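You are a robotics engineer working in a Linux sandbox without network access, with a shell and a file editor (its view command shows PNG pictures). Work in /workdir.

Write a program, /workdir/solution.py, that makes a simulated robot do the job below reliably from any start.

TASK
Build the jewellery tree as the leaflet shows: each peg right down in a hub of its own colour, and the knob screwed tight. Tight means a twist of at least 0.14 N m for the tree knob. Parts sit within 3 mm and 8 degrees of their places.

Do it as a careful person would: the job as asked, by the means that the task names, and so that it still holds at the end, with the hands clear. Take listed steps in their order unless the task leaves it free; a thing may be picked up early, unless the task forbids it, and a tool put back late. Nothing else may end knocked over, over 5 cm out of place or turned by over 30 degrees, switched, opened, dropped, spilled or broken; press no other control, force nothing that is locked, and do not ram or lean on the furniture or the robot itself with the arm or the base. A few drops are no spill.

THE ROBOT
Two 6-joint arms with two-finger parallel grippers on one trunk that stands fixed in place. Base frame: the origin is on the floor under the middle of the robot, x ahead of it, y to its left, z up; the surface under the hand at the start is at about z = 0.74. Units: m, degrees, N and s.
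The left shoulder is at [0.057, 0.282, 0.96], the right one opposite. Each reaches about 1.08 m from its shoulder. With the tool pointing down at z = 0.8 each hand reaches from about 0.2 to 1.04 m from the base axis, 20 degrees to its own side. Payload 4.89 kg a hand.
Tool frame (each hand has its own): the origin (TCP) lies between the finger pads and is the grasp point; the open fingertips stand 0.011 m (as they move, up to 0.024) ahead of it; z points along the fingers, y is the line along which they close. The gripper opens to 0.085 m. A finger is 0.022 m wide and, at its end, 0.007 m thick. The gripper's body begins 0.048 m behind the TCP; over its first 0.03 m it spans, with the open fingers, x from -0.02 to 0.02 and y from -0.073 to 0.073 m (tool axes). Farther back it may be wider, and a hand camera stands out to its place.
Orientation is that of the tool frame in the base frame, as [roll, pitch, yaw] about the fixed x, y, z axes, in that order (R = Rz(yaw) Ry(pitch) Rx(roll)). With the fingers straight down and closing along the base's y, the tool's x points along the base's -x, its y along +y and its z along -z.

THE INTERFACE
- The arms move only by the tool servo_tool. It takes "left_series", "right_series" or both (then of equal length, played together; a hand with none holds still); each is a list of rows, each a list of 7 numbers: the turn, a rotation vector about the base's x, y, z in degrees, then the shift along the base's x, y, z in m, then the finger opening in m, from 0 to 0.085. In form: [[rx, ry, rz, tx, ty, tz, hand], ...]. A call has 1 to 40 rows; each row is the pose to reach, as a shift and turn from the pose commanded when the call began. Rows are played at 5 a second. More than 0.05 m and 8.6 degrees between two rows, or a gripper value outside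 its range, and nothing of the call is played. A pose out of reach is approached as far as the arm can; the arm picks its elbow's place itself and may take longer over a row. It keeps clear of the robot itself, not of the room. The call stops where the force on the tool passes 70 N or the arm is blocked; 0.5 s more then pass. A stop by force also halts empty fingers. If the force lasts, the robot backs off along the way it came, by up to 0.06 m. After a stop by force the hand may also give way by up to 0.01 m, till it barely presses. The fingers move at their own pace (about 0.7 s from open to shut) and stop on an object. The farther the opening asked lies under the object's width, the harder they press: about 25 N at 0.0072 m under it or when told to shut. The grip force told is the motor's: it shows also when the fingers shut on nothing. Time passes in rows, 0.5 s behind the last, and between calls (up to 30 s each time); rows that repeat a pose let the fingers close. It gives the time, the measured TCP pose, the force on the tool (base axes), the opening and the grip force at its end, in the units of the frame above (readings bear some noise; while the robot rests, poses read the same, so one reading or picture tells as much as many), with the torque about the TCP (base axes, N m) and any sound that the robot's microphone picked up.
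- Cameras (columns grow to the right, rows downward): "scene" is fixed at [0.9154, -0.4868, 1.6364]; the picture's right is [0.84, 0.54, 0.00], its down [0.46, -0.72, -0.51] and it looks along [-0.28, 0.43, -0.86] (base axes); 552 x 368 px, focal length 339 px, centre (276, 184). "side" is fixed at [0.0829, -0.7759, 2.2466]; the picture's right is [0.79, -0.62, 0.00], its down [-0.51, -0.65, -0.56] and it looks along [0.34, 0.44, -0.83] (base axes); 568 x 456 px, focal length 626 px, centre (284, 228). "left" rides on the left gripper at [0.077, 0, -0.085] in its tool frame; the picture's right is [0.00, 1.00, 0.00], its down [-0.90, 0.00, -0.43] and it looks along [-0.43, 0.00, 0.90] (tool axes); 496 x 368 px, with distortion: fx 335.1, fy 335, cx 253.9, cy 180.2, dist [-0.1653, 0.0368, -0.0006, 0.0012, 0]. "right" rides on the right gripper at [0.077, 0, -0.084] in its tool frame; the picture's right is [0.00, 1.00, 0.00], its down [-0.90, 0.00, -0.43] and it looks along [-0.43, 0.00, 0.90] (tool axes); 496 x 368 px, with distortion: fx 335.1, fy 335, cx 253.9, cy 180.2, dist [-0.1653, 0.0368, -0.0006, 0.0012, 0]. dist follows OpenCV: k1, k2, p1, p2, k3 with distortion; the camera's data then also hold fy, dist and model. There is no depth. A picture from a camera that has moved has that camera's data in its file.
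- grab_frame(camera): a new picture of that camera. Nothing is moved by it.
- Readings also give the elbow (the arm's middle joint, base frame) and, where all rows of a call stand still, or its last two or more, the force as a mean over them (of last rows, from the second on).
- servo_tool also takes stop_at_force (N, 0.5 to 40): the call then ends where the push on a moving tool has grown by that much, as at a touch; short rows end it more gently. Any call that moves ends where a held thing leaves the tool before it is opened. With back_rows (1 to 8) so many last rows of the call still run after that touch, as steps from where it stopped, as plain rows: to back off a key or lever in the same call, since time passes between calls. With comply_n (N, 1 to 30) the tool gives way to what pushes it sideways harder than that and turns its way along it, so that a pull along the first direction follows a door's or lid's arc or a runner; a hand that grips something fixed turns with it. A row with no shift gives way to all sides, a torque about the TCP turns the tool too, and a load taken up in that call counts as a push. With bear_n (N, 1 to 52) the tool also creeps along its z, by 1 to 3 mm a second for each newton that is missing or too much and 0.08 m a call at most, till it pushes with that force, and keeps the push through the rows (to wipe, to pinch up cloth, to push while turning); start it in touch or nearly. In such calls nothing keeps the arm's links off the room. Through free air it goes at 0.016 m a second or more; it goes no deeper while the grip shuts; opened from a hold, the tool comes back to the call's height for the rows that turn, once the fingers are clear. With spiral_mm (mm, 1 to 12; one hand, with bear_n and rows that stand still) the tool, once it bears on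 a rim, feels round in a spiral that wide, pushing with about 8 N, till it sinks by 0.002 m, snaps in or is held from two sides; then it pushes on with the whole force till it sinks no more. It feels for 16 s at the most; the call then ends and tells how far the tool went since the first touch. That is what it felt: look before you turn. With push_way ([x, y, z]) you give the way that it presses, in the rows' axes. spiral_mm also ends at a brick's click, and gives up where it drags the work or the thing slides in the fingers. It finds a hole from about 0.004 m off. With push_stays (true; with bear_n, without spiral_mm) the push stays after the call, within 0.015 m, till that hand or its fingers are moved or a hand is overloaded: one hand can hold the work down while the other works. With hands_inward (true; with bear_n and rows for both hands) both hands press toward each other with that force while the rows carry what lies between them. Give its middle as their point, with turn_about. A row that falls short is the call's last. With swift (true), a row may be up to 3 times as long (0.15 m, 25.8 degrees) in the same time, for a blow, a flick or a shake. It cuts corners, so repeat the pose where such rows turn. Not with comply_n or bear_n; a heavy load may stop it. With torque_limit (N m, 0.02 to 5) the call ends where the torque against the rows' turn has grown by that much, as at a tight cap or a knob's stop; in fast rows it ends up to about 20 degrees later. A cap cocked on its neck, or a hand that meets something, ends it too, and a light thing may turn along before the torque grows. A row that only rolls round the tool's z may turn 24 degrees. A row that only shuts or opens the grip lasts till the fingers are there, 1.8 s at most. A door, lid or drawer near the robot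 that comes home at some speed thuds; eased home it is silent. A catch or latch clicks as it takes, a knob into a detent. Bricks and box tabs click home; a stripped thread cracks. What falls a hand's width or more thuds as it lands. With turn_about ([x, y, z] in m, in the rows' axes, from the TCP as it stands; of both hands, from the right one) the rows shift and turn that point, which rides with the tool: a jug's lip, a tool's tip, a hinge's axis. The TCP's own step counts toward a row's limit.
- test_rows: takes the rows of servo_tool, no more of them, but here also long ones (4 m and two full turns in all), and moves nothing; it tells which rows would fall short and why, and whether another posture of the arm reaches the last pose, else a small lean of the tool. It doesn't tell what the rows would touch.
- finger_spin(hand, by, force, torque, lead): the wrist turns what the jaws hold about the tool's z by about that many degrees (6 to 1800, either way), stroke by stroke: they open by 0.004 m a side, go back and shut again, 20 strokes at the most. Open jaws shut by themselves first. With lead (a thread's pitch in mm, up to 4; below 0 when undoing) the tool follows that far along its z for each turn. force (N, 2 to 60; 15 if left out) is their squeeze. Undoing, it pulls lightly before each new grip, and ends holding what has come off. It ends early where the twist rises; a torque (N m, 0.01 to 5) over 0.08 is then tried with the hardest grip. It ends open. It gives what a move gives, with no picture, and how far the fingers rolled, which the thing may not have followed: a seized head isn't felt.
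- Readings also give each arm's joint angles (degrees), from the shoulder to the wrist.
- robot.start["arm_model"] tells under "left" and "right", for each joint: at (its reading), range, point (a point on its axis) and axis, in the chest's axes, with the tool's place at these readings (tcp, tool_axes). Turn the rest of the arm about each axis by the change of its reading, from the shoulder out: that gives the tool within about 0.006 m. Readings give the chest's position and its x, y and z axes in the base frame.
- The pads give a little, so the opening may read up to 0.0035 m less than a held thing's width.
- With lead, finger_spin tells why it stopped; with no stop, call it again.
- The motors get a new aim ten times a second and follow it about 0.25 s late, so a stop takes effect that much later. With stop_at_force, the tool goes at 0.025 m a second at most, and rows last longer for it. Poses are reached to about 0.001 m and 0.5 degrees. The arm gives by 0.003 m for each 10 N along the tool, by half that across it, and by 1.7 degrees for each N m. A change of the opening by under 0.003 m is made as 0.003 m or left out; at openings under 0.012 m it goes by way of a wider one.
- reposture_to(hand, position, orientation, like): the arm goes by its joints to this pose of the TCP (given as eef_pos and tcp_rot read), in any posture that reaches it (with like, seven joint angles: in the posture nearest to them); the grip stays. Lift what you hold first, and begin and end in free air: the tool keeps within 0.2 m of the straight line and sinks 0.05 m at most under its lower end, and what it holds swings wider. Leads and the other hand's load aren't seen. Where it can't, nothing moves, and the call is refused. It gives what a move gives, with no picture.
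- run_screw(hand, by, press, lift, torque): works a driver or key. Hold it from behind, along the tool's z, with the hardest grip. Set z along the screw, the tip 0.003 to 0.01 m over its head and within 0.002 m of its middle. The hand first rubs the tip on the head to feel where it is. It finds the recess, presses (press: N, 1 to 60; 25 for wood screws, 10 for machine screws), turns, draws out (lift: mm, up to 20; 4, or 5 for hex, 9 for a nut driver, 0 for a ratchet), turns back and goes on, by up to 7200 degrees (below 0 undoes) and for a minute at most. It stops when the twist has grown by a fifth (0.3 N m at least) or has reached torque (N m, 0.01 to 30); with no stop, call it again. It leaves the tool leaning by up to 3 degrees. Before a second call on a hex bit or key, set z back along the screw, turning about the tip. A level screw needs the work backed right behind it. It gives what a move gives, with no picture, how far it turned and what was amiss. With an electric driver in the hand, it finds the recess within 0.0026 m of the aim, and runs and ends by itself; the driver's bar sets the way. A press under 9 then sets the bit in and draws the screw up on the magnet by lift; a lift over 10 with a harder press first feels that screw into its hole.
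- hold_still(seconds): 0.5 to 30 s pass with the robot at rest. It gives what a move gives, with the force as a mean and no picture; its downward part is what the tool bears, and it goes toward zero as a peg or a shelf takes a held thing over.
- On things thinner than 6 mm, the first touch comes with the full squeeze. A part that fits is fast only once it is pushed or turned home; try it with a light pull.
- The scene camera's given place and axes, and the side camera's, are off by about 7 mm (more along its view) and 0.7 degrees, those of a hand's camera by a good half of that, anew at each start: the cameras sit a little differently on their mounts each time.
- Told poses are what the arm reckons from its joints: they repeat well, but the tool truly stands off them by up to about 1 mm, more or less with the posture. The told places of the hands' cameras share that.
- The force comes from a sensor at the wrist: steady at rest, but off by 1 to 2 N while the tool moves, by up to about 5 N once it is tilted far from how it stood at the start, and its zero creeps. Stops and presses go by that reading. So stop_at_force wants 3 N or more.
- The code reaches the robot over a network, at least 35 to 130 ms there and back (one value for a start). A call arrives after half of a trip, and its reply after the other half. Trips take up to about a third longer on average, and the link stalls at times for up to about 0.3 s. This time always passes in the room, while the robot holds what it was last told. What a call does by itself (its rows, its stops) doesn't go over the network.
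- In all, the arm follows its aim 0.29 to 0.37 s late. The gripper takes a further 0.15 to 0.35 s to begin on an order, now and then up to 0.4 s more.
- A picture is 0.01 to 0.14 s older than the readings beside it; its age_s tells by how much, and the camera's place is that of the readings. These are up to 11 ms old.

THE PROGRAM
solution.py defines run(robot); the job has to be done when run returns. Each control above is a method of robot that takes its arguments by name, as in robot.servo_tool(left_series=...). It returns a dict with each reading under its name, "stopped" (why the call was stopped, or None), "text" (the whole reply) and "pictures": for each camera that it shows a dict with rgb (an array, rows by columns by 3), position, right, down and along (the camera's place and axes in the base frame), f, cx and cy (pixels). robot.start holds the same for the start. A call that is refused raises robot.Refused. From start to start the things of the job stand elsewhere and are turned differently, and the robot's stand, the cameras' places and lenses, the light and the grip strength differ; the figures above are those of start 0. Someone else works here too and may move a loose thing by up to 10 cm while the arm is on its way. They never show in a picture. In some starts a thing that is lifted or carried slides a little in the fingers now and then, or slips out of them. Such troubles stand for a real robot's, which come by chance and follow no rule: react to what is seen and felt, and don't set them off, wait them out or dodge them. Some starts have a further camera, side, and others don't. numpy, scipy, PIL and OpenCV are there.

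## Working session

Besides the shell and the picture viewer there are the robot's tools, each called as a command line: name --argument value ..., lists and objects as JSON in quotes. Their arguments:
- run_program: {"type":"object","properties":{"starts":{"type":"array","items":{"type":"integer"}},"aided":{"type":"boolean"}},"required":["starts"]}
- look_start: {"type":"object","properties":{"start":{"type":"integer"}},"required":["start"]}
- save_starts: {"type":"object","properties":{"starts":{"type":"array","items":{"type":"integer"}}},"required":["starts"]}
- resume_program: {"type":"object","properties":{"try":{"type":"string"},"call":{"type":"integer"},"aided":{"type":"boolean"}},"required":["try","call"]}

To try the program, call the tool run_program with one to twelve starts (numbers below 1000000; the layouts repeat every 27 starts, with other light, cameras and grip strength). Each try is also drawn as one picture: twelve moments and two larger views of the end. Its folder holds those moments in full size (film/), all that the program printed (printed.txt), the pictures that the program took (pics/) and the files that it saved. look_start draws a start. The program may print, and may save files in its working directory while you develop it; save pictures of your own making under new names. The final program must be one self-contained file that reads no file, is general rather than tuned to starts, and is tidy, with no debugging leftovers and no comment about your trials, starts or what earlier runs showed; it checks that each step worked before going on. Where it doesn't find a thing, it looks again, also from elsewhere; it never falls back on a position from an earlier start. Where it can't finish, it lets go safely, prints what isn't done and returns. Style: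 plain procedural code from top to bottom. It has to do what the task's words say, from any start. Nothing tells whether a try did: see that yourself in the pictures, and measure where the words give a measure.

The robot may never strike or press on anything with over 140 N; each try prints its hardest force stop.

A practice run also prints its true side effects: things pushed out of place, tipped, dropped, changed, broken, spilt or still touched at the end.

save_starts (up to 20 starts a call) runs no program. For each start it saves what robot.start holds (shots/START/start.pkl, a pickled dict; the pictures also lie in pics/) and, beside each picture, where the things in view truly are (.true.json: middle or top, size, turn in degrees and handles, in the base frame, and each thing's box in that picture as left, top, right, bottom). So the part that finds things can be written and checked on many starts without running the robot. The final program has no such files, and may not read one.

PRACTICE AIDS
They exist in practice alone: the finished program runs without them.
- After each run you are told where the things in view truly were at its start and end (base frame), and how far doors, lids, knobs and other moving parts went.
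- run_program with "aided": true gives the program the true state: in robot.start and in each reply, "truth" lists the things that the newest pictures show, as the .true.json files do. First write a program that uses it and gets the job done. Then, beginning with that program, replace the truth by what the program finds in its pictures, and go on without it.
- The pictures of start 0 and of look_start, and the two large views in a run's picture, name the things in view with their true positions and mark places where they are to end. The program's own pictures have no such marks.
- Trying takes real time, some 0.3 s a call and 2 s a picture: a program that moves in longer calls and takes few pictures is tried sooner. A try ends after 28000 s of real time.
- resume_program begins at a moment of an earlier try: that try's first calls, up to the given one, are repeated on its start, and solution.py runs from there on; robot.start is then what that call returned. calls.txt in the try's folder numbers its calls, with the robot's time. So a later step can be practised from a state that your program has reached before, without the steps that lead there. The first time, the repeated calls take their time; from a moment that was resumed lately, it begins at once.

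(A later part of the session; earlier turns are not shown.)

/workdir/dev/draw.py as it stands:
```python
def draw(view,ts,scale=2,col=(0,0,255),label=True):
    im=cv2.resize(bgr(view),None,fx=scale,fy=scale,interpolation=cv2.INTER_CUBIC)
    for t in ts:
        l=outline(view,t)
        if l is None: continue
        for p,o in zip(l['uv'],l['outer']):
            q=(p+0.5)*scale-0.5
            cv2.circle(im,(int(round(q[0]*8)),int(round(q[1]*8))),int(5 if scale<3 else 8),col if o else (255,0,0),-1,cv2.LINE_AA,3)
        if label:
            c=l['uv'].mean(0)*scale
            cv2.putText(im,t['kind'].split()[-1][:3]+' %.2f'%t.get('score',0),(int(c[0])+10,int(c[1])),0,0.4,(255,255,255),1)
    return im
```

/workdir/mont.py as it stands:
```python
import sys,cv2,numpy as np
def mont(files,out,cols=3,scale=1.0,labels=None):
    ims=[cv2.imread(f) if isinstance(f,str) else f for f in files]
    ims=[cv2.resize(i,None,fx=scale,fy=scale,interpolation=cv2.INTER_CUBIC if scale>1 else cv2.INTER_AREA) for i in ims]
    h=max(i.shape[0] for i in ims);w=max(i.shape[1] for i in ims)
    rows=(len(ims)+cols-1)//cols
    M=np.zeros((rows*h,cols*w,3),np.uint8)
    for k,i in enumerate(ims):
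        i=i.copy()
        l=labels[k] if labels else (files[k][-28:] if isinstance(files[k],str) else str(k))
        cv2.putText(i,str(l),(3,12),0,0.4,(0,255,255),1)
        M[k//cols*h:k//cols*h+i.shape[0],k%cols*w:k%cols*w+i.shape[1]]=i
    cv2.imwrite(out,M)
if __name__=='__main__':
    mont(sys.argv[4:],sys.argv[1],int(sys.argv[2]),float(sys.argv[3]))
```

```bash
cd /workdir && cat src/p4_motion.py && cat src/p2_shapes.py
```

```text
# ---------------------------------------------------------------- what is known, and moving

link = {}           # the robot's interface
arms = {}           # per hand: measured pose, joints, opening and force; its camera; what it holds
things = []         # each has a kind, a pose and a place: 'table', 'tree', or the hand that holds it
furniture = []      # solids that never move
ROOMY = 0.05        # clearances are not told apart beyond this
PARKED = dict(left=frame(pointing(0), (0.45, 0.5, 1.12)), right=frame(pointing(0), (0.45, -0.5, 1.12)))


class Trouble(Exception):
    """A step went wrong; it can be tried again after a new look."""


def the(kind):
    return next(t for t in things if t['kind'] == kind)


def loose(kind):
    return [t for t in things if t['kind'] == kind and t['place'] == 'table']


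def fitted(kind):
    return [t for t in things if t['kind'] == kind and t['place'] == 'tree']


def on_tree():
    return [t for t in things if t['place'] == 'tree']


def forget(*gone):
    things[:] = [t for t in things if not any(t is g for g in gone)]


def next_part():
    """The first part in the leaflet's order that is not on the tree."""
    return next((kind for k, kind in enumerate(STEPS) if len(fitted(kind)) <= STEPS[:k].count(kind)), None)


def inside_worktop(spots):
    """How far each spot lies inside the stretch of table over which the kit was laid out."""
    return np.array([cv2.pointPolygonTest(link['worktop'], (float(x), float(y)), True) for x, y in spots])


def twist(seen, pose, period=360):
    """By how much a thing as seen is turned about the vertical from this pose."""
    return (bearing(seen[:3, 0]) - bearing(pose[:3, 0]) + period / 2) % period - period / 2


def move_tree(part, seen):
    """Moves the whole tree so that this part of it stands as seen. Within its play, a hub turns with its pegs alone."""
    foot, centre, spin = the('foot'), part['pose'][:3, 3] * (1, 1, 0), twist(seen, part['pose'])
    for thing in on_tree():
        rides = part is foot or abs(spin) > 2 * HUB_PLAY or thing['kind'].split()[0] == part['kind'].split()[0]
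        thing['pose'] = frame(turn(Z, spin * rides), (*seen[:2, 3], 0)) @ shifted(thing['pose'], -centre)
    lag = twist(seen, foot['pose'], 90)
    foot['pose'] = foot['pose'] @ frame(turn(Z, lag - np.clip(lag, -HUB_PLAY, HUB_PLAY)))


def carry_along(hand):
    held = arms[hand]['held']
    if held and held['kind'] == 'foot':
        move_tree(held, arms[hand]['pose'] @ held['in hand'])
    elif held:
        held['pose'] = arms[hand]['pose'] @ held['in hand']


def take_readings(reply):
    for hand in HANDS:
        axes = Rotation.from_euler('xyz', reply[hand + '_tcp_rot'], degrees=True).as_matrix()
        arms[hand].update(pose=frame(axes, reply[hand + '_eef_pos']), gap=reply[hand + '_finger_gap'],
                          joints=np.delete(reply[hand + '_joint angles'], 2),
                          force=np.array(reply.get(hand + '_mean force', reply[hand + '_ft_force'])))
        carry_along(hand)


def clearance(hand, joints, gap, load=None, skip=(), parked=True):
    """For a series of joint angles: how far arm, hand and load stay from all else, with the other arm parked or not."""
    joints = np.reshape(joints, (-1, 6))
    room = np.full(len(joints), -1.0)
    reached = ~np.isnan(joints[:, 0])
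    if not reached.any():
        return room
    T, limb, limb_radius = arm_pose(hand, joints[reached])
    tool = hand_beads(round(gap, 3))
    tool = np.c_[tool[:, :3], tool[:, 3] + 0.06 * (norm(tool[:, :3], axis=1) - 0.035).clip(0, 0.12)]
    if load:
        b = shape_beads(load['kind'])
        tool = np.r_[tool, np.c_[apply(load['in hand'], b[:, :3]), b[:, 3]]]
    P = np.concatenate([limb, tool[:, :3] @ T[:, :3, :3].transpose(0, 2, 1) + T[:, None, :3, 3]], 1)
    radius = np.r_[limb_radius + 0.007, tool[:, 3]]
    least = np.minimum(P[..., 2] - TABLE - radius, ROOMY).min(1)
    least = np.minimum(least, (0.72 - np.abs(P[..., 1]) - radius).min(1))
    least = np.minimum(least, P[:, len(limb_radius):, 0].min(1) - 0.2)

    other = 'left' if hand == 'right' else 'right'
    other_joints = joints_for(other, PARKED[other]) if parked else arms[other]['joints']
    other_tool, other_limb, other_radius = arm_pose(other, other_joints)
    coarse = radius > 0.016
    for centres, radii, mine in ((other_limb, other_radius + 0.03, coarse),
                                 (apply(other_tool[0], [[(0, 0, -0.05), (0, 0, -0.12)]]), np.full(2, 0.13), coarse),
                                 (limb[:, :12], limb_radius[:12], coarse & (np.arange(len(radius)) >= len(limb_radius)))):
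        apart = norm(P[:, mine, None] - centres[:, None], axis=-1) - radius[mine, None] - radii
        least = np.minimum(least, apart.min((1, 2)))

    low, high = (P - radius[:, None]).min(1) - ROOMY, (P + radius[:, None]).max(1) + ROOMY
    obstacles = [(np.eye(4), [s], s['a'], np.abs(s['R']) @ s['half']) for s in furniture]
    obstacles += [(t['pose'], shape(t['kind']), middle(t), np.abs(t['pose'][:3, :3]) @ bounds(t['kind'])[1])
                  for t in things if t['place'] not in HANDS and not any(t is s for s in skip)]
    for pose, solids, centre, half in obstacles:
        rows = np.flatnonzero(((centre + half > low) & (centre - half < high)).all(1))
        if len(rows):
            i, j = np.nonzero((np.abs(P[rows] - centre) - half).max(2) < radius + least[rows, None].clip(0))
            np.minimum.at(least, rows[i], distance(solids, apply(inverse(pose), P[rows[i], j])) - radius[j])
    room[reached] = least
    return room


def between(A, B, steps):
    """Poses along the straight way from A to B, without A."""
    swing = turn_of(B[:3, :3] @ A[:3, :3].T)
    return np.array([frame(turn(swing, f) @ A[:3, :3], A[:3, 3] + f * (B - A)[:3, 3])
                     for f in np.arange(1, steps + 1) / steps])


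def play(hand, poses, opening=None, **limits):
    """Moves the hand through the poses. Tells whether one of the limits ended the move."""
    arm = arms[hand]
    arm['opening'] = arm['opening'] if opening is None else opening
    poses = list(poses)
    while poses:
        rows = []
        while poses and len(rows) < 40:
            swing = turn_of(poses[0][:3, :3] @ arm['pose'][:3, :3].T)
            if rows and norm(swing) > 160:
                break
            rows.append([float(v) for v in (*swing, *(poses.pop(0) - arm['pose'])[:3, 3], arm['opening'])])
        reply = link['robot'].servo_tool(**{hand + '_series': rows}, **limits)
        take_readings(reply)
        check_hold(hand, reply)
        if reply['stopped'] and not (limits and 'as was asked' in reply['stopped']):
            raise Trouble(f'the {hand} arm stopped: {reply["stopped"]}')
        if reply['stopped']:
            return True
    return False


def check_hold(hand, reply):
    held = arms[hand]['held']
    if held and ('left the tool' in (reply['stopped'] or '') or arms[hand]['gap'] < 0.65 * WIDTH[family(held['kind'])]):
        arms[hand]['held'] = None
        if held['kind'] != 'foot':
            forget(held)
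        set_fingers(hand, LOOSE_GAP[family(held['kind'])])
        raise Trouble(f'the {held["kind"]} slipped out of the {hand} hand')


def glide(hand, goal, step=0.01, rest=0, **limits):
    """A straight move."""
    start = arms[hand]['pose']
    steps = max(norm((goal - start)[:3, 3]) / step, norm(turn_of(goal[:3, :3] @ start[:3, :3].T)) / min(400 * step, 7), 1)
    return play(hand, [*between(start, goal, math.ceil(steps))] + [goal] * rest, **limits)


def settle_at(hand, goal, within):
    """A short straight move, corrected until the measured pose is the goal."""
    for _ in range(3):
        if norm((goal - arms[hand]['pose'])[:3, 3]) > within:
            glide(hand, goal, step=0.008, rest=1)


def set_fingers(hand, opening):
    play(hand, [arms[hand]['pose']] * 2, opening)


def find_path(hand, goal):
    """A clear way to a pose, as rows to play: a roomy one if there is any, else a narrow one."""
    return next(filter(None, (quickest_way(hand, goal, margin) for margin in (0.015, 0.008, 0.004))), None)


def quickest_way(hand, goal, margin):
    """The quickest way through a handful of stepping poses that keeps this margin, except near its ends."""
    arm = arms[hand]
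    gap = arm['gap'] if arm['held'] else arm['opening']
    rod = next((t['pose'][:3, 3] for t in things if t['kind'] == 'foot'), np.zeros(3))
    stones = [goal, PARKED[hand]]
    for end in (arm['pose'], goal):
        away = unit((apply(end, (0, 0, -0.04)) - rod) * (1, 1, 0))
        ways = [up * Z + out * away for up in (0, 0.04, 0.1, 0.18, 0.28) for out in (0, 0.06, 0.15) if up or out]
        ways += [far * way for far in (0.03, 0.08) for way in (-end[:3, 2], end[:3, 0], end[:3, 1], -end[:3, 1])]
        stones += [shifted(end, way) for way in ways]
        for pull in (0, 0.12, 0.25):
            spot = end[:3, 3] + pull * unit(PARKED[hand][:3, 3] - end[:3, 3])
            stones += [frame(pointing(bearing(np.cross(end[:3, 1], Z))), (*spot[:2], z)) for z in (0.95, 1.13)]
    nodes = np.r_[[arm['joints']], joints_for(hand, stones)]
    room = clearance(hand, nodes, gap, arm['held'], parked=False)
    if room[1] < 0:
        return None
    nodes = nodes[(room > 0.8 * margin) | (np.arange(len(nodes)) < 2)]
    sweep = np.abs(nodes[:, None] - nodes[None]) @ np.radians([0.8, 0.7, 0.5, 0.3, 0.25, 0.1])
    cost, legs = sweep + 0.08, {}
    if arm['held']:
        cost += 10 * (-inside_worktop(arm_pose(hand, nodes)[0][:, :2, 3])).clip(0)
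    for _ in range(250):
        length, before = dijkstra(cost, indices=0, return_predecessors=True)
        if np.isinf(length[1]):
            return None
        route = [1]
        while route[0] != 0:
            route.insert(0, before[route[0]])
        for a, b in itertools.pairwise(route):
            if (a, b) not in legs:
                joints = np.linspace(nodes[a], nodes[b], 2 + int(sweep[a, b] / 0.015))
                free, T = clearance(hand, joints, gap, arm['held'], parked=False), arm_pose(hand, joints)[0]
                near_ends = [r - 0.002 + 0.2 * norm((T - end)[:, :3, 3], axis=1) for r, end in zip(room, (arm['pose'], goal))]
                if (free < np.minimum(np.minimum(*near_ends), margin)).any():
                    cost[a, b] = 0
                    break
                legs[a, b] = paced(hand, joints, T, free)
        else:
            return [T for leg in itertools.pairwise(route) for T in legs[leg]]
    return None


def paced(hand, joints, T, free):
    """Spaces the rows of a leg: slow where there is little room, and with a halt at its end."""
    step = np.clip(0.9 * np.minimum(free[1:], free[:-1]), 0.01, 0.04)
    swing = norm(turn_of(T[1:, :3, :3] @ T[:-1, :3, :3].transpose(0, 2, 1)), axis=1)
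    stride = norm(np.diff(T[:, :3, 3], axis=0), axis=1)
    time = np.r_[0, np.cumsum(np.maximum(stride / step, swing / np.minimum(300 * step, 7.5)))]
    ticks = np.r_[np.linspace(0, time[-1], math.ceil(time[-1]) + 1)[1:], time[-1]]
    return arm_pose(hand, np.stack([np.interp(ticks, time, q) for q in joints.T], 1))[0]


def travel(hand, goal):
    """A planned move. The other arm is parked first."""
    for mover, pose in [(h, PARKED[h]) for h in HANDS if h != hand] + [(hand, goal)]:
        if mover == hand or norm((arms[mover]['pose'] - pose)[:3, 3]) > 0.02:
            rows = find_path(mover, pose)
            if rows is None:
                raise Trouble(f'no clear way for the {mover} arm')
            play(mover, rows)
    link['busy'] = hand


# ---------------------------------------------------------------- the kit, as in the leaflet

TABLE = 0.74
TIERS = ('teal', 'pink', 'yellow')
STEPS = ['dish'] + [kind for c in TIERS for kind in ['spacer', c + ' hub'] + 4 * [c + ' peg']] + ['knob']
PEG_LENGTH = dict(teal=0.11, pink=0.09, yellow=0.07)
SOCKET_BEARING = dict(teal=45, pink=0, yellow=45)       # from a face of the square bore
SOCKET_MOUTH = np.array([0.0283, 0.0, 0.0212])
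SOCKET_RISE = 40.0
SOCKET_DEPTH = 0.0173
PEG_RADIUS, BALL_RADIUS = 0.005, 0.0073
RACK_HEIGHT = 0.019                                     # of a peg's axis on its rack
RACK_NOTCHES = (-0.064, -0.02, 0.02, 0.064)
FOOT_RADIUS, ROD_SHOULDER, ROD_TOP = 0.0675, 0.2515, 0.268
HEIGHT = dict(foot=0.022, dish=0.024, spacer=0.036, hub=0.034, knob=0.026)
WIDTH = dict(foot=0.01, dish=0.0245, spacer=0.0205, hub=0.039, peg=0.01, knob=0.027)        # between the pads
LEAFLET_WIDTH, LEAFLET_LEAN = 0.44, 33.0
THREAD_PITCH = 0.0015
HUB_PLAY = 4.0                                          # either way, about the square rod


def family(kind):
    return kind.split()[-1]


def socket(colour, k):
    """Frame of a hub's socket: the origin in its mouth, z pointing out of it."""
    swing = turn(Z, SOCKET_BEARING[colour] + 90 * k)
    return frame(swing @ turn(Y, 90 - SOCKET_RISE), swing @ SOCKET_MOUTH)


@functools.cache
def shape(kind):
    """The solids of a thing. The origin is the middle of its underside, or a peg's tip; z is its axis."""
    colour, sort = kind.split()[0], family(kind)
    up = lambda z: (0, 0, z)
    quarters = [turn(Z, 90 * k) for k in range(4)]
    if sort == 'foot':
        a, neck = 0.0049, ROD_SHOULDER + 0.0042
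        solids = [cone(up(0), up(HEIGHT['foot']), FOOT_RADIUS, sides=4),
                  block(up(ROD_SHOULDER / 2), (a, a, ROD_SHOULDER / 2)),
                  cone(up(ROD_SHOULDER), up(neck), a, 0.0033, rims=(0, 0), sides=0),
                  cone(up(neck), up(ROD_TOP - 0.0015), 0.0036, rims=(0, 0), sides=10),
                  cone(up(ROD_TOP - 0.0015), up(ROD_TOP), 0.0036, 0.0028, rims=(0, 1), sides=0)]
        for R in quarters:
            solids += [crease(R @ (a, a, 0.03), R @ (a, a, ROD_SHOULDER), 50),
                       crease(R @ (a, -0.9 * a, ROD_SHOULDER), R @ (a, 0.9 * a, ROD_SHOULDER), 12),
                       crease(R @ (a, a, ROD_SHOULDER), R @ (0.0027, 0.0027, neck), 3)]
        return solids
    if sort == 'square':
        a = 0.0049
        edges = [crease(R @ (a, -0.85 * a, 0), R @ (a, 0.85 * a, 0), 14) for R in quarters]
        return [block(up(-0.0002), (a, a, 0.0002))] + edges
    if sort == 'dish':
        return [cone(up(0.0005), up(0.0044), 0.022, 0.038, rims=(0, 1), sides=0),
                cone(up(0.0044), up(0.0117), 0.038, 0.0466, rims=(0, 1), sides=2),
                cone(up(0), up(HEIGHT['dish']), 0.012, rims=(0, 1), sides=6), ring(up(HEIGHT['dish']), Z, 0.0074)]
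    if sort == 'spacer':
        return [cone(up(0), up(HEIGHT['spacer']), 0.0103, sides=16),
                ring(up(0), Z, 0.0073), ring(up(HEIGHT['spacer']), Z, 0.0073)]
    if sort == 'knob':
        return [cone(up(0), up(0.017), 0.0138), cone(up(0.017), up(0.0222), 0.0138, 0.0102, rims=(0, 1), sides=2),
                cone(up(0.0222), up(HEIGHT['knob']), 0.0102, 0.003, rims=(0, 0), sides=2)]
    if sort == 'hub':
        top, a = HEIGHT['hub'], 0.0053
        solids = [cone(up(0), up(0.003), 0.017, 0.02, rims=(1, 0), sides=0),
                  cone(up(0.003), up(top - 0.003), 0.02),
                  cone(up(top - 0.003), up(top), 0.02, 0.017, rims=(0, 1), sides=0)]
        for k, R in enumerate(quarters):
            mouth, axis = socket(colour, k)[:3, 3], socket(colour, k)[:3, 2]
            solids += [cone(mouth - 0.016 * axis, mouth, 0.00815, rims=(0, 1)), ring(mouth, axis, 0.0052)]
            solids += [crease(R @ (a, -0.8 * a, z), R @ (a, 0.8 * a, z), 5) for z in (0, top)]
        return solids
    if sort == 'leaflet':
        w, lean = LEAFLET_WIDTH / 2, turn(Y, LEAFLET_LEAN)
        return [block(lean @ (0.055, 0, 0.16), (0.062, w + 0.008, 0.16), lean)]
    length = PEG_LENGTH[colour]
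    if sort == 'peg':
        return [cone(up(0), up(length - BALL_RADIUS), PEG_RADIUS, rims=(1, 0), sides=24),
                ball(up(length - BALL_RADIUS), BALL_RADIUS)]
    if sort == 'rack':
        solids = [block(up(0.0025), (0.3 * length, 0.086, 0.0025))]
        for x in (-0.22 * length, 0.22 * length):
            solids.append(block((x, 0, 0.007), (0.0047, 0.082, 0.007)))
            solids += [block((x, y, 0.016), (0.0047, half, 0.003))
                       for y, half in ((-0.0765, 0.0055), (-0.042, 0.015), (0, 0.013), (0.042, 0.015), (0.0765, 0.0055))]
        return solids


@functools.cache
def shape_beads(kind):
    return beads(shape(kind))


@functools.cache
def bounds(kind):
    """Middle and half sizes of the box round a thing, in its own frame."""
    b = shape_beads(kind)
    low, high = (b[:, :3] - b[:, 3:]).min(0), (b[:, :3] + b[:, 3:]).max(0)
    return (low + high) / 2, (high - low) / 2


def middle(thing):
    return apply(thing['pose'], bounds(thing['kind'])[0])
```

```bash
cd /workdir && cat src/p8_planning.py && cat src/p6_finding.py
```

```text
# ---------------------------------------------------------------- choosing grips and places

HOVER = 0.075
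FOOT_LIFTS = (0.014, 0.055)
LONG_REACH, EASY_REACH = 0.97, 0.78         # enough for threading, and for working all round the tree
LOWEST_SIGHT = 40.0         # from the tool's z, of what the camera sees well past the hand

# A grip: the fingers' tilt from the part's axis, whether the camera is toward the part's upper end, how far the
# fingertips reach past the axis and their height along it (on a peg, from its middle), and a cost.
# A cost of None marks a grip that is only good for shifting the part to a handier place.
GRIPS = dict(
    foot=[(48, False, 0.008, 0.195, 0), (36, False, 0.008, 0.215, 0.3), (62, False, 0.008, 0.195, 0.3)],
    dish=[(45, False, 0.008, 0.017, 0), (36, False, 0.008, 0.0155, 0.3),
          (20, False, 0.004, 0.013, None), (0, False, 0, 0.01, None), (30, True, 0.006, 0.015, None)],
    spacer=[(45, False, 0.008, 0.018, 0), (36, False, 0.008, 0.018, 0.3), (52, False, 0.007, 0.023, 0.4),
            (45, False, 0, 0.015, 0.8), (0, False, 0, 0.014, None), (20, False, 0.004, 0.016, None),
            (35, True, 0.007, 0.018, None), (90, False, 0.007, 0.02, None)],
    hub=[(45, False, 0.008, 0.022, 0), (36, False, 0.008, 0.02, 0.3), (52, False, 0.007, 0.023, 0.4),
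         (0, False, 0, 0.014, None), (20, False, 0.004, 0.017, None), (35, True, 0.007, 0.02, None),
         (90, False, 0.01, 0.017, None), (135, False, 0.008, 0.017, None), (135, True, 0.008, 0.017, None),
         (180, False, 0, 0.024, None)],
    knob=[(0, False, 0, 0.004, 0),
          (25, False, 0.004, 0.008, None), (45, False, 0.003, 0.011, None), (40, True, 0.003, 0.011, None)],
    peg=[(48, True, 0.0006, -0.007, 0), (41, True, -0.0005, -0.005, 0.25), (57, True, 0.002, -0.0055, 0.2),
         (66, True, 0.002, -0.003, 0.5), (76, True, 0.0025, -0.002, 0.8), (90, True, 0.004, 0, 1.2),
         *[(tilt, flip, reach, along, None) for flip in (True, False) for tilt, reach, along in
           ((90, 0.007, 0), (90, 0.004, 0), (70, 0.004, -0.005), (115, 0.003, 0.006), (120, -0.0013, 0.006))]])


def grip_pose(kind, grip, spin=None):
    """The tool's pose in the part's frame, with the fingers coming from the bearing spin."""
    tilt, flip, reach, height, _ = grip
    spin = spins(kind)[0] if spin is None else spin
    R = pointing(spin, tilt) @ turn(Z, 180 * flip)
    height += bounds(kind)[0][2] * (family(kind) == 'peg')
    return frame(R, reach * heading(spin) + height * Z - fingertip(WIDTH[family(kind)]) * R[:, 2])


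def spins(kind, pose=np.eye(4)):
    """The bearings about a part's axis from which it may be taken."""
    if family(kind) in ('hub', 'foot'):
        return np.arange(0, 360, 90) + SOCKET_BEARING.get(kind.split()[0], 45) - 45
    if abs(pose[2, 2]) > 0.7:
        return np.arange(0, 360, 15)
    rolls = [0, -5, 5, -10, 10, -17, 17, -30, 30] + ([-45, 45, -55, 55] if pose[2, 2] > 0.5 else [])
    return bearing(-pose[2, :3]) + np.array(rolls)


def backed(tool, by):
    """A pose drawn back from a grip, partly along the fingers and partly upward."""
    return shifted(tool, by * unit(Z - tool[..., :3, 2]))


def strain(hand, ways, gap, load=None, skip=()):
    """A cost for each series of poses: high near other things and near the joints' limits, infinite beyond."""
    joints = joints_for(hand, ways).reshape(len(ways), -1, 6)
    joints[~(np.ptp(joints, axis=1) < 120).all(1)] = np.nan
    room = clearance(hand, joints, gap, load, skip).reshape(len(ways), -1)
    margin = np.minimum(joints - JOINT_LOW, JOINT_HIGH - joints).min(1)
    cost = (0.004 / (room.clip(0) + 0.001)).mean(1) + ((1 - margin / 25).clip(0) ** 2).sum(1)
    return np.where(room.min(1) > 0.0008, cost, np.inf)


def best_take(hand, thing, grip):
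    """The cheapest way to use a grip on a thing where it lies: cost, the thing's pose, the tool's pose in it."""
    kind, poses = thing['kind'], [thing['pose']]
    if kind == 'spacer':
        poses.append(thing['pose'] @ frame(turn(Y, 180), HEIGHT[kind] * Z))
    options = [(pose, grip_pose(kind, grip, spin)) for pose in poses for spin in spins(kind, pose)]
    tools = np.array([pose @ own for pose, own in options])
    ways = np.stack([backed(tools, by) for by in (0, 0.012, 0.035, HOVER)] + [shifted(tools, 0.04 * Z)], 1)
    cost = strain(hand, ways, LOOSE_GAP[family(kind)], skip=[thing] if kind == 'dish' else [])      # the dish is hollow
    cost += 0.6 * np.abs(tools[:, 2, 1]) + 0.1 * np.abs(tools[:, 1, 1] - 1)
    failed = thing.get('failed grips', ())
    alike = sum(norm((tools - tool) * (1, 1, 1, 15), axis=(1, 2)) < 0.35 for tool in failed)
    cost += np.where((alike < 2) & (len(failed) < 8), alike, np.inf)
    closed = np.flatnonzero(np.isfinite(cost))
    cost[closed[clearance(hand, joints_for(hand, tools[closed]), WIDTH[family(kind)], skip=[thing]) < 0.0008]] = np.inf
    return (cost.min(), *options[cost.argmin()])


def stack_top():
    return sum(HEIGHT.get(family(t['kind']), 0) for t in on_tree())


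def seat_for(kind, slot, spin, anchor):
    """Where a part is to end. The anchor is the pose of its hub for a peg, else that of the foot."""
    if family(kind) == 'peg':
        return anchor @ socket(kind.split()[0], slot) @ frame(turn(Z, spin), -SOCKET_DEPTH * Z)
    return anchor @ frame(turn(Z, spin), stack_top() * Z)


def anchor_for(kind):
    return the(kind.split()[0] + ' hub' if family(kind) == 'peg' else 'foot')


def entrance(kind, seat):
    """The shift from a part's seat back to where it is just clear of the socket or the rod."""
    return (SOCKET_DEPTH + 0.003) * seat[:3, 2] if family(kind) == 'peg' else (TABLE + ROD_TOP + 0.004 - seat[2, 3]) * Z


def sighting_poses(kind, tool):
    """Poses beside the entrance from which the camera sees past the fingers; for a peg, far enough back to see its hub."""
    ways = dict(peg=((-0.06, 0.04), (0.06, 0.062)), knob=((-0.06, 0.05), (0.06, 0.05)))
    ways = ways.get(family(kind), ((-0.03, 0.025), (0.03, 0.025)))
    poses = [shifted(tool, up * Z + aside * tool[:3, 1]) for aside, up in ways]
    if family(kind) == 'peg':
        beyond = [(CAMERA - apply(inverse(T), middle(anchor_for(kind)))) @ turn(Y, -LOWEST_SIGHT) @ X for T in poses]
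        poses = [T @ frame(p=max(over, 0) * np.array([-0.45, 0, -1])) for T, over in zip(poses, beyond)]
    return poses


def best_seat(hand, kind, in_hand, avoid=()):
    """The cheapest way to bring a part that sits so in the hand to its place: cost, socket and spin."""
    anchor = anchor_for(kind)['pose']
    if family(kind) == 'peg':
        taken_slots = [t['slot'] for t in fitted(kind)]
        level = bearing(-inverse(in_hand)[:3, 2] * (-1, -1, 0))
        options = [(slot, roll - level) for slot in range(4) if slot not in taken_slots
                   for roll in (0, -12, 12, -25, 25, -40, 40, -55, 55)]
    else:
        options = [(0, spin) for spin in range(0, 360, 90 if family(kind) == 'hub' else 15)]
    ways = []
    for slot, spin in options:
        seat = seat_for(kind, slot, spin, anchor)
        tool, way = seat @ inverse(in_hand), entrance(kind, seat)
        ways.append([*(shifted(tool, f * way) for f in (0, 0.2, 0.5, 1)), *sighting_poses(kind, shifted(tool, way)),
                     backed(tool, 0.03), backed(tool, HOVER)])
    ways = np.array(ways)
    cost = strain(hand, ways, LOOSE_GAP[family(kind)]) + 0.5 * np.abs(ways[:, 0, 2, 1])
    loaded = clearance(hand, joints_for(hand, ways[:, 4:6]), WIDTH[family(kind)], {'kind': kind, 'in hand': in_hand})
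    cost[loaded.reshape(-1, 2).min(1) < 0.005] = np.inf             # at the sighting poses
    cost += [1.5 * sum(slot == s and abs((spin - a + 180) % 360 - 180) < 8 for s, a in avoid) for slot, spin in options]
    return (cost.min(), *options[cost.argmin()])


def useful_grips(kind):
    """The hands and grips with which a part can be brought to its place, the cheapest first."""
    found = [(grip[4] + best_seat(hand, kind, inverse(grip_pose(kind, grip)))[0], hand, grip)
             for hand in HANDS for grip in GRIPS[family(kind)] if grip[4] is not None]
    return sorted([f for f in found if f[0] < np.inf], key=lambda f: f[0])


def best_fetch(candidates, useful):
    """The cheapest take of one of these things with one of the useful grips: hand, thing, its pose, the tool's in it."""
    best = (np.inf, None)
    for cost, hand, grip in useful:
        for thing in candidates if cost < best[0] else ():
            extra, pose, own = best_take(hand, thing, grip)
            best = min(best, (cost + extra, (hand, thing, pose, own)), key=lambda b: b[0])
    return best[1]


def room_at(spots, skip):
    """The distance from each spot on the table to the nearest thing that is not to be skipped."""
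    others = [apply(t['pose'], shape_beads(t['kind'])[::3, :3]) for t in things if not any(t is s for s in skip)]
    return cKDTree(np.concatenate(others)[:, :2]).query(spots)[0]


def table_spots(margin):
    spots = GRID[::10, ::10].reshape(-1, 2)
    return spots[inside_worktop(spots) > margin]


def farther_reach(spots):
    """The distance to each spot from the farther shoulder."""
    return np.hypot(spots[:, 0] - SHOULDER[0], np.abs(spots[:, 1]) - SHOULDER[1])


def resting_places(thing):
    """Poses in which a part could be put down: a peg in a free notch of a rack, anything on a free spot."""
    kind, places = thing['kind'], []
    if family(kind) == 'peg':
        pegs, length = [middle(t) for t in things if family(t['kind']) == 'peg'], PEG_LENGTH[kind.split()[0]]
        for yaw, rack, y in itertools.product((0, 180), [t for t in things if family(t['kind']) == 'rack'], RACK_NOTCHES):
            notch = rack['pose'] @ frame(turn(Z, yaw), (0, y, RACK_HEIGHT))
            fits = 0.44 * PEG_LENGTH[rack['kind'].split()[0]] + 0.035 < length
            if fits and min(norm(notch[:3, 3] - p) for p in pegs) > 0.025:
                places.append(notch @ frame(turn(Y, 90), -length / 2 * X))
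    spots = table_spots(0.01)
    room = room_at(spots, [thing])
    worth = np.minimum(room, 0.1) - 0.1 * norm(spots - middle(thing)[:2], axis=1)
    worth -= 0.3 * (farther_reach(spots) - EASY_REACH).clip(0)
    worth[room < norm(bounds(kind)[1]) + 0.01] = -np.inf
    ways = [T for T, _ in rests(kind) if T[2, 2] > -0.5][family(kind) == 'peg':]
    for _ in range(14):
        if worth.max() == -np.inf:
            break
        spot = spots[worth.argmax()]
        worth[norm(spots - spot, axis=1) < 0.07] = -np.inf
        for T in ways:
            yaws = (0, 45) if T[2, 2] > 0.9 else (0, -45, 45, -90, 90, 180)
            centred = shifted(T, -apply(T, bounds(kind)[0]) * (1, 1, 0))
            places += [frame(turn(Z, yaw), (*spot, 0)) @ centred for yaw in yaws]
    return sorted(places, key=lambda T: T[2, 2] < 0.9)


def best_shift(thing, handy):
    """How to take a thing and where to put it so that it lies handy: the take, and the new pose."""
    takes = [(*best_take(hand, thing, grip), hand, grip) for hand in HANDS for grip in GRIPS[family(thing['kind'])]]
    takes = sorted([t for t in takes if t[0] < np.inf], key=lambda t: t[0])
    here = thing['pose']
    try:
        for thing['pose'] in resting_places(thing) if takes else ():
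            if handy(thing):
                for _, pose, own, hand, grip in takes:
                    cost, there, own_there = best_take(hand, thing, grip)
                    if cost < np.inf:
                        return (hand, thing, pose, own), there @ own_there @ inverse(own)
    finally:
        thing['pose'] = here
    return None


def building_sites(reach):
    """Poses for the foot within this reach of both shoulders and with room around it; none where it stands well."""
    foot = the('foot')
    spots = np.r_[[foot['pose'][:2, 3]], table_spots(0.05)]
    room = room_at(spots, on_tree())
    worth = np.minimum(room, 0.12) - (farther_reach(spots) - reach).clip(0) - 0.03 * norm(spots - spots[0], axis=1)
    worth[0] += 0.035
    worth[1:][room[1:] < FOOT_RADIUS + 0.012] = -np.inf
    return [frame(foot['pose'][:3, :3], (*spots[k], TABLE)) for k in np.argsort(-worth)[:8] if worth[k] > worth[0]]


def best_foot_move(reach):
    """The hand, its pose in the foot's frame, the site and the lift for moving the foot; None where it can stay."""
    here = the('foot')['pose']
    for site in building_sites(reach):
        options = []
        for hand, grip, spin, swing, lift in itertools.product(HANDS, GRIPS['foot'], spins('foot'), (0, -20, 20), FOOT_LIFTS):
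            own, there = grip_pose('foot', grip, spin), site @ frame(turn(Z, swing))
            ends = np.array([[backed(T @ own, by) for T in (here, there) for by in (0, HOVER)]])
            carry = shifted(np.r_[[here @ own], between(here @ own, there @ own, 11)], lift * Z)
            cost = strain(hand, ends, LOOSE_GAP['foot'], skip=on_tree())[0]
            if cost < np.inf:
                cost += strain(hand, carry[None], WIDTH['foot'], {'kind': 'foot', 'in hand': inverse(own)}, on_tree())[0]
            options.append((cost + grip[4] + 0.01 * abs(swing) + 8 * lift, hand, own, there, lift))
        cost, *move = min(options, key=lambda option: option[0])
        if cost < np.inf:
            return move
    return None


def stays_handy(thing):
    """Whether a hand could still take a loose part when all pegs are in."""
    height = HEIGHT['foot'] + HEIGHT['dish'] - HEIGHT['hub']
    for colour in TIERS:
        height += HEIGHT['hub'] + HEIGHT['spacer']
        centre, half = bounds(colour + ' peg')
        for slot in range(4):
            pose = seat_for(colour + ' peg', slot, 0, shifted(the('foot')['pose'], height * Z))
            furniture.append(block(apply(pose, centre), half + 0.005, pose[:3, :3]))
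    grips = [grip for grip in GRIPS[family(thing['kind'])] if grip[4] is not None]
    free = best_fetch([thing], [(0, hand, grip) for hand in HANDS for grip in grips])
    furniture.clear()
    return bool(free)
# ---------------------------------------------------------------- finding things

CELL = 0.002
GRID = np.stack(np.meshgrid(np.arange(0.3, 1.2, CELL), np.arange(-0.7, 0.7, CELL), indexing='ij'), -1)
KIT = {'foot': 1, 'dish': 1, **{c + ' hub': 1 for c in TIERS}, 'knob': 1, **{c + ' peg': 4 for c in TIERS}, 'spacer': 3}


def top_map(view, plane, height):
    """A colour plane as it would lie on the grid at this height, and which cells the picture covers."""
    uv = project(view, np.dstack([GRID, np.full(GRID.shape[:2], height)])).astype(np.float32)
    return cv2.remap(view['planes'][plane], uv, None, cv2.INTER_LINEAR, borderMode=cv2.BORDER_REPLICATE), in_picture(view, uv)


def bright_shape(views, height, outlines):
    """Which of these flat outlines (points, inward normals) has the most light inside its edge, and where."""
    slopes, cover = np.zeros((2, *GRID.shape[:2]), np.float32), 1
    for view in views:
        light, covered = top_map(view, 'light', height)
        slope = np.array(np.gradient(cv2.GaussianBlur(light, (0, 0), 1.2)))
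        slopes += covered * slope / (norm(slope, axis=0) + 0.025)
        cover = cover + covered
    best = (-1, 0, None)
    for k, (P, inward) in enumerate(outlines):
        half = int(np.abs(P).max() / CELL) + 2
        kernels = np.zeros((2, 2 * half + 1, 2 * half + 1), np.float32)
        kernels[(slice(None), *(half + np.round(P / CELL).astype(int)).T)] = inward.T / len(P)
        match = sum(cv2.filter2D(np.float32(s / np.maximum(cover - 1, 1)), -1, kernel, borderType=cv2.BORDER_CONSTANT)
                    for s, kernel in zip(slopes, kernels))
        best = max(best, (match.max(), k, tuple(GRID.reshape(-1, 2)[match.argmax()])))
    return best


def foot_guess(views):
    P = circle(np.zeros(3), Z, FOOT_RADIUS, 120)[0][:, :2]
    match, _, spot = bright_shape(views, TABLE + HEIGHT['foot'], [(P, -unit(P))])
    return [dict(kind='foot', pose=frame(p=(*spot, TABLE)), place='table')] if match > 0.25 else []


@functools.cache
def rests(kind):
    """The ways a thing can lie on the table, each with the middle of its thickest place over the origin."""
    sort = family(kind)
    turns = dict(dish=[np.eye(3), turn(Y, 180)], spacer=[np.eye(3), turn(Y, 90)], knob=[np.eye(3), turn(Y, 90)],
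                 peg=[turn(Y, 90), turn(Y, 88.3)],
                 hub=[np.eye(3), turn(Y, 180), turn(Y, 90) @ turn(Z, 45 - SOCKET_BEARING.get(kind.split()[0], 0))])[sort]
    b = shape_beads(kind)
    thickest = b[b[:, 3].argmax(), :3] if sort == 'peg' else bounds(kind)[0]
    poses = [frame(R, (*-(R @ thickest)[:2], TABLE - (b[:, :3] @ R[2] - b[:, 3]).min())) for R in turns]
    if sort == 'peg':
        poses[0][2, 3] = TABLE + RACK_HEIGHT
    return [(T, apply(T, thickest)[2]) for T in poses]


@functools.cache
def core_and_halo(kind, rest):
    """Points just inside and just outside a resting thing."""
    T, height = rests(kind)[rest]
    P = np.stack(np.meshgrid(np.arange(-0.12, 0.06, 0.0025), np.arange(-0.06, 0.06, 0.0025), [height]), -1).reshape(-1, 3)
    d = distance(shape(kind), apply(inverse(T), P))
    return [Q[::1 + len(Q) // 70] for Q in (P[(d < -0.001) & (d > -0.007)], P[(d > 0.002) & (d < 0.005)])]


def guesses(view, kind):
    """Rough poses at which blobs of the right colour and size might be this kind of thing."""
    if kind == 'foot':
        return foot_guess([view])
    plane, least, _ = PAINT[kind.split()[0]]
    radius = dict(dish=0.046, hub=0.024, knob=0.014, spacer=0.012, peg=0.008)[family(kind)] / CELL
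    image, covered = top_map(view, plane, TABLE + 0.015)
    image = np.minimum(image, 2.2 * least)
    blobs = cv2.GaussianBlur(image, (0, 0), 0.55 * radius) - cv2.GaussianBlur(image, (0, 0), 1.3 * radius)
    spots = GRID[(blobs == cv2.dilate(blobs, np.ones((5, 5)))) & (blobs > 0.22 * least) & covered]
    spots = np.c_[spots, np.full(len(spots), TABLE + 0.015)]
    eye, found = camera_of(view)[:3, 3], []
    for spot, (k, (T, height)) in itertools.product(spots[~hidden(view, spots)], enumerate(rests(kind))):
        spot = (eye + (spot - eye) * (height - eye[2]) / (spot[2] - eye[2])) * (1, 1, 0)
        spun = family(kind) == 'hub' or abs(T[2, 2]) < 0.5
        swings = Rotation.from_euler('z', np.arange(0, 360 if spun else 1, 3)[:, None], degrees=True).as_matrix()
        probes = [project(view, spot + P @ swings.transpose(0, 2, 1)) for P in core_and_halo(kind, k)]
        inside, outside = (np.minimum(sample(view['planes'][plane], uv), 2.2 * least).mean(1) for uv in probes)
        best = np.argmax(inside - outside)
        if inside[best] > 0.8 * least and outside[best] < 0.8 * inside[best]:
            found.append(dict(kind=kind, pose=frame(swings[best], spot) @ T, place='table', score=(inside - outside)[best]))
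    return sorted(found, key=lambda t: -t['score'])[:5 * KIT[kind] + 2]


def leaflet_guess(views):
    """The leaflet's lower edge is the one bright straight edge of its length on the table."""
    along = np.arange(-0.3, 0.3, 2 * CELL)
    sign = np.where(np.abs(along) < LEAFLET_WIDTH / 2, 1.4, -1.4)[:, None]
    yaws = np.arange(-25, 25.1, 1.0)
    match, k, spot = bright_shape(views, TABLE, [(np.outer(along, heading(a + 90)[:2]), sign * heading(a)[:2]) for a in yaws])
    return dict(kind='leaflet', pose=frame(turn(Z, yaws[k]), (*spot, TABLE)), place='table', score=match)


def missing(kind):
    return KIT[kind] - sum(t['kind'] == kind for t in things)


def rate(views, thing):
    """Notes on a thing how well it fits the views; the rank settles rivalries for one blob."""
    thing['score'], inner, points = agreement(views, thing)
    bonus = 0.12 * racked(thing) if family(thing['kind']) == 'peg' else 0.3 * inner
    thing['rank'] = thing['score'] + bonus - 3 / (points + 1)
    return thing['score'] if points > 25 else 0.0


def sightings(views, kind, slack=ON_TABLE):
    """Candidates for a kind of thing, each fitted to the one view that suggested it, the best first."""
    found = []
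    for view in views:
        for thing in guesses(view, kind):
            fit([view], [thing], slack, (5, 3))
            if rate([view], thing) > 0.45:
                found.append({**thing, 'view': view})
    return sorted(found, key=lambda t: -t['rank'])


def taken(thing):
    """Whether a known thing fills the place of a candidate, or one of its kind explains its blob."""
    P = shape_beads(thing['kind'])
    P, radius, eye = apply(thing['pose'], P[P[:, 3] > 0, :3]), P[P[:, 3] > 0, 3], camera_of(thing['view'])[:3, 3]
    for known in things:
        back, solids = inverse(known['pose']), shape(known['kind'])
        if (distance(solids, apply(back, P)) < radius - 0.0035).mean() > 0.15:
            return True
        if known['kind'] == thing['kind']:
            if np.isfinite(ray_depth(solids, apply(back, eye), unit(P - eye) @ back[:3, :3].T)).mean() > 0.5:
                return True
    return False


def distinct(candidates):
    kept = []
    for thing in candidates:
        if not any(norm(middle(thing) - middle(t)) < 0.004 and thing['pose'][:3, 2] @ t['pose'][:3, 2] > 0.99 for t in kept):
            kept.append(thing)
    return kept


def propped(views, kind):
    """Candidates that lie on or against something else."""
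    found = []
    for thing in distinct([t for t in sightings(views, kind, TILTED) if not taken(t)])[:8]:
        ray = camera_of(thing['view'])[:3, 3] - middle(thing)
        for lift in (0, 0.012, 0.024):
            found.append({**thing, 'pose': shifted(thing['pose'], lift * ray / ray[2]), 'propped': True})
            fit(views, found[-1:], ANYWHERE, (8, 5, 3, 2, 2))
    return found


def find(views, kind, anywhere=False):
    """Adds the things of a kind that the views show and that are not yet known."""
    rivals = distinct([t for t in sightings(views, kind) if not taken(t)])
    for thing in rivals:
        fit(views, [thing], ON_TABLE, (4, 2.5, 2))
    rivals += propped(views, kind) if anywhere else []
    for thing in sorted([t for t in rivals if rate(views, t) > 0.55], key=lambda t: 0.06 * ('propped' in t) - t['rank']):
        if missing(kind) and not taken(thing):
            things.append(thing)


def racked(peg):
    return abs(middle(peg)[2] - TABLE - RACK_HEIGHT) < 0.002 and abs(peg['pose'][2, 2]) < 0.02


def place_rack(colour):
    """A rack lies under its four pegs, as long as they are all there."""
    pegs = [t for t in loose(colour + ' peg') if racked(t)]
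    if len(pegs) == 4 and all(norm(middle(a) - middle(b)) < 0.14 for a, b in itertools.combinations(pegs, 2)):
        centre, along = np.mean([middle(t) for t in pegs], 0), np.sum([t['pose'][:3, 2] for t in pegs], 0)
        forget(*loose(colour + ' rack'))
        things.append(dict(kind=colour + ' rack', pose=frame(turn(Z, bearing(along)), (*centre[:2], TABLE)), place='table'))


def calibrate(views):
    """Works out how the hand cameras really sit, from the upright things of which there is only one."""
    for kind in [k for k, count in KIT.items() if count == 1]:
        best = [[t for t in sightings([view], kind) if t['pose'][2, 2] > 0.9][:1] for view in views]
        seen = [t for ts in best for t in ts]
        if seen:
            spots = np.array([t['pose'][:3, 3] for t in seen])
            near = norm(spots[:, None] - spots, axis=2) < 0.03
            k = np.argmax((near + 0.01 * np.eye(len(seen))) @ [t['score'] - 0.45 for t in seen])
            things.append({**seen[k], 'pose': frame(seen[k]['pose'][:3, :3], spots[near[k]].mean(0))})
    fit(views, things, ON_TABLE, (14, 10, 7, 5, 3), calibrate=True)
    things.clear()
```

```bash
cd /workdir && grep -n "JOINT_LOW\|JOINT_HIGH" src/p3_arm.py | head -3; ls runs | tail -20; grep -h "knob touch" runs/03[0-5]*/log.txt | cut -c1-200 | tail -30; grep -A12 "held knob" runs/035_start141/log.txt | cut -c1-260 | head -30
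```

```text
6:JOINT_LOW = np.array([-100, -40, 14, -50, 18, -173.5])
7:JOINT_HIGH = np.array([100, 100, 150, 255, 162, 173.5])
77:    q[~((q > JOINT_LOW) & (q < JOINT_HIGH)).all(1)] = np.nan
033_start112
033_start113
033_start114
033_start115
033_start116
034_start117
034_start118
034_start119
034_start120
034_start121
034_start122
034_start123
034_start124
034_start125
034_start141
035_start125
035_start141
036_start141
037_start141
038_start141
knob touch True [1 0.96 10.53] [-0.1 -0.4 1] [21.9 39.5 52.6 90.7 90.5 -20.3] 
knob touch True [0.63 0.23 13.62] [0.4 0.2 1.3] [20.6 28.3 70.5 99.1 91.6 -84.9] 
knob touch True [-0.48 -0.56 12.61] [0.2 0.8 0.4] [32.5 33.4 61.9 94 91.4 127.8] 
knob touch True [0.05 0.11 12.35] [0.2 1.2 -0.1] [24.3 38.5 54.5 95.3 89.4 -23.6] 
knob touch True [0.47 1.28 9.98] [-0.9 1 -0.3] [35.2 44.5 43.5 86.1 90 -4.1] 
knob touch True [0.27 0.4 11.03] [1.8 2.2 0] [21.8 37.2 56.1 91.9 90.4 -16.1] 
knob touch True [-0.16 0.83 10.11] [-0.7 3.8 -1.2] [29.3 45.3 42.2 86 90.6 -15.6] 
knob touch True [0.36 0.24 9.46] [0.5 0.5 1.4] [19.3 27.5 72 99.8 88.8 -71.3] 
knob touch True [0.02 1.05 11.71] [2.3 1.5 0.5] [24.3 44.7 42.9 85.4 90.5 -6.8] 
held knob 3 [0.96 1.41 -1.93] [0.13 -2.05 0.07] 0.8854 #129
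tree yellow hub [-1.36 1.77 0.76] [-0.1097 -0.2041 -0.0668] 0.8886 #130
entry knob left 0 330 0.253 5.449 
knob touch True [0.02 1.05 11.71] [2.3 1.5 0.5] [24.3 44.7 42.9 85.4 90.5 -6.8] 
spin [717.4 -21 1029] [0.36 -0.57 -0.06] 0.0408 {'stopped': None, 'time_s': 1411.8, 'fingers rolled': 1040.0, 'strokes': 7} 
spin [718.3 -21.9 1027] [-0.26 0.24 0.17] 0.0408 {'stopped': None, 'time_s': 1477.4, 'fingers rolled': 900.0, 'strokes': 6} 
spin [717.6 -21.5 1026] [-0.02 -0.43 -0.16] 0.0403 {'stopped': 'the twist at the wrist rose to the torque asked for', 'time_s': 1526.8, 'fingers rolled': 483.0, 'strokes': 5} 
tree yellow hub [-0.0182 -0.0833 0.5098] [-0.1188 0.0163 -0.3738] 0.9157 #131
knob 0.5495 0.7118 #132
end 1540 634 #133
```

```bash
cd /workdir && sed -n 1400,1425p runs/034_start141/calls.txt | cut -c1-220; ls tmp/*.pkl; cat dev/load.py; grep -n "finger_spin" runs/034_start1[12]*/calls.txt | awk -F: '!s[$1]++' | cut -c1-120
```

```text
1400 2725.7 s grab_frame
1401 2727.1 s servo_tool
1402 2729.3 s servo_tool
1403 2731.0 s servo_tool
1404 2732.9 s servo_tool
1405 2737.0 s servo_tool
1406 2737.0 s grab_frame
1407 2738.8 s servo_tool
1408 2738.8 s grab_frame
1409 2740.9 s servo_tool
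1410 2742.2 s servo_tool
1411 2743.6 s servo_tool
1412 2777.7 s finger_spin
1413 2779.9 s finger_spin
1414 2782.1 s finger_spin
1415 2784.3 s finger_spin
1416 2786.5 s finger_spin
1417 2788.8 s finger_spin
1418 2791.0 s finger_spin
1419 2793.2 s finger_spin
1420 2795.4 s finger_spin
1421 2797.6 s finger_spin
1422 2799.9 s finger_spin
1423 2802.2 s finger_spin
1424 2804.4 s finger_spin
1425 2806.7 s finger_spin
tmp/cal.pkl
tmp/fail13.pkl
tmp/fail23.pkl
tmp/fail5.pkl
tmp/fail7.pkl
tmp/heldpegs.pkl
tmp/np.pkl
tmp/q.pkl
tmp/rods.pkl
tmp/s125.pkl
tmp/s141.pkl
import glob,pickle,sys,json,time
sys.path.insert(0,'/workdir')
from mont import mont
for f in sorted(glob.glob('/workdir/src/p*.py')): exec(compile(open(f).read(),f,'exec'))
def reset():
    things.clear(); furniture.clear()
    for h in HANDS: arms[h]={'hand':h,'held':None,'opening':OPEN,'gap':OPEN,'mount error':np.zeros(6),'pose':PARKED[h],'joints':joints_for(h,PARKED[h])[0]}
def load_survey(s):
    reset(); out=[]
    for v in pickle.load(open(glob.glob(f'/workdir/runs/02*_start{s}/survey.pkl')[0],'rb')):
        arms[v['hand']]['pose']=v['tool']; out.append(make_view(v['hand'],v['pic'])); arms[v['hand']]['pose']=PARKED[v['hand']]
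    return out
def truth(s):
    T={}
    for f in glob.glob(f'/workdir/shots/{s%27}/pics/*.true.json'):
        for t in json.load(open(f))['things']: T[(t['name'],*t['centre'])]=t
    return list(T.values())
STARTS=sorted(int(d.split('start')[1].split('/')[0]) for d in glob.glob('/workdir/runs/02*/survey.pkl'))
def bgr(v): return np.ascontiguousarray(v['rgb'][:,:,::-1]).astype(np.uint8)
exec(open('/workdir/dev/draw.py').read())
def load_shot(run,name,hand,rname=None):
    d=pickle.load(open(f'/workdir/runs/{run}/{name}.pkl','rb')); pic=d['pictures'][hand]
    import os
    if os.path.exists(f'/workdir/runs/{run}/{name}_r.pkl'):
        r=pickle.load(open(f'/workdir/runs/{run}/{name}_r.pkl','rb'))
        arms[hand]['pose']=frame(Rotation.from_euler('xyz',r[hand+'_tcp_rot'],degrees=True).as_matrix(),r[hand+'_eef_pos']); arms[hand]['gap']=r[hand+'_finger_gap']
    v=make_view(hand,pic); v['truth']=d.get('truth'); arms[hand]['pose']=PARKED[hand]
    return v
def crop(view,ts,size=60,scale=4,**k):
    im=draw(view,ts,scale,label=False); c=project(view,middle(ts[0]) if 'at' not in k else k['at'])*scale
    return cv2.getRectSubPix(im,(2*size*scale,2*size*scale),(float(c[0]),float(c[1])))
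np.set_printoptions(precision=3,suppress=True,linewidth=200)
def note(*a,**k): pass
def rundir(r): return glob.glob(f'/workdir/runs/{r}')[0] if '*' in r or '_' in r else glob.glob(f'/workdir/runs/{r}_*')[0]
def load_note(r,n):
    reset(); d=pickle.load(open(f'{rundir(r)}/n{n:03d}.pkl','rb'))
    things[:]=d['things']; link.update(d['link'])
    for h in HANDS:
        arms[h].update(d['arms'][h]); arms[h]['held']=next((t for t in things if t['place']==h),None)
    views=[]
    for w in d['views']:
        v=make_view(w['hand'],dict(rgb=cv2.imdecode(w['png'],1),right=X,down=Y,along=Z,position=X,f=1,cx=0,cy=0)); v.update(w); views.append(v)
    return views,[things[i] for i in d['show']]
def pic_view(run,i,gap=OPEN):
    f=glob.glob(f'/workdir/runs/{run}/pics/{i:03d}_*.png')[0]; hand=f.split('_')[-1][:-4]
    d=json.load(open(f[:-3]+'json')); d['rgb']=cv2.imread(f)[:,:,::-1]
    d0=json.load(open(f'/workdir/start0/pics/000_{hand}.json'))
    cam=lambda d: frame(Rotation.from_matrix(np.array([d['right'],d['down'],d['along']]).T).as_matrix(),d['position'])
    t0=frame(Rotation.from_euler('xyz',[180,0,179.9 if hand=='left' else 180],degrees=True).as_matrix(),[0.6119,0.272,1.061] if hand=='left' else [0.6351,-0.3078,1.0945])
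    keep=arms[hand]['pose'],arms[hand]['gap']; arms[hand]['pose']=cam(d)@inverse(cam(d0))@t0; arms[hand]['gap']=gap
    v=make_view(hand,d); arms[hand]['pose'],arms[hand]['gap']=keep
    return v
runs/034_start117/calls.txt:637:637 1283.3 s finger_spin
runs/034_start118/calls.txt:623:623 1257.1 s finger_spin
runs/034_start119/calls.txt:636:636 1241.7 s finger_spin
runs/034_start120/calls.txt:648:648 1221.8 s finger_spin
runs/034_start121/calls.txt:687:687 1351.7 s finger_spin
runs/034_start122/calls.txt:722:722 1501.0 s finger_spin
runs/034_start123/calls.txt:653:653 1281.5 s finger_spin
runs/034_start124/calls.txt:705:705 1431.8 s finger_spin
```

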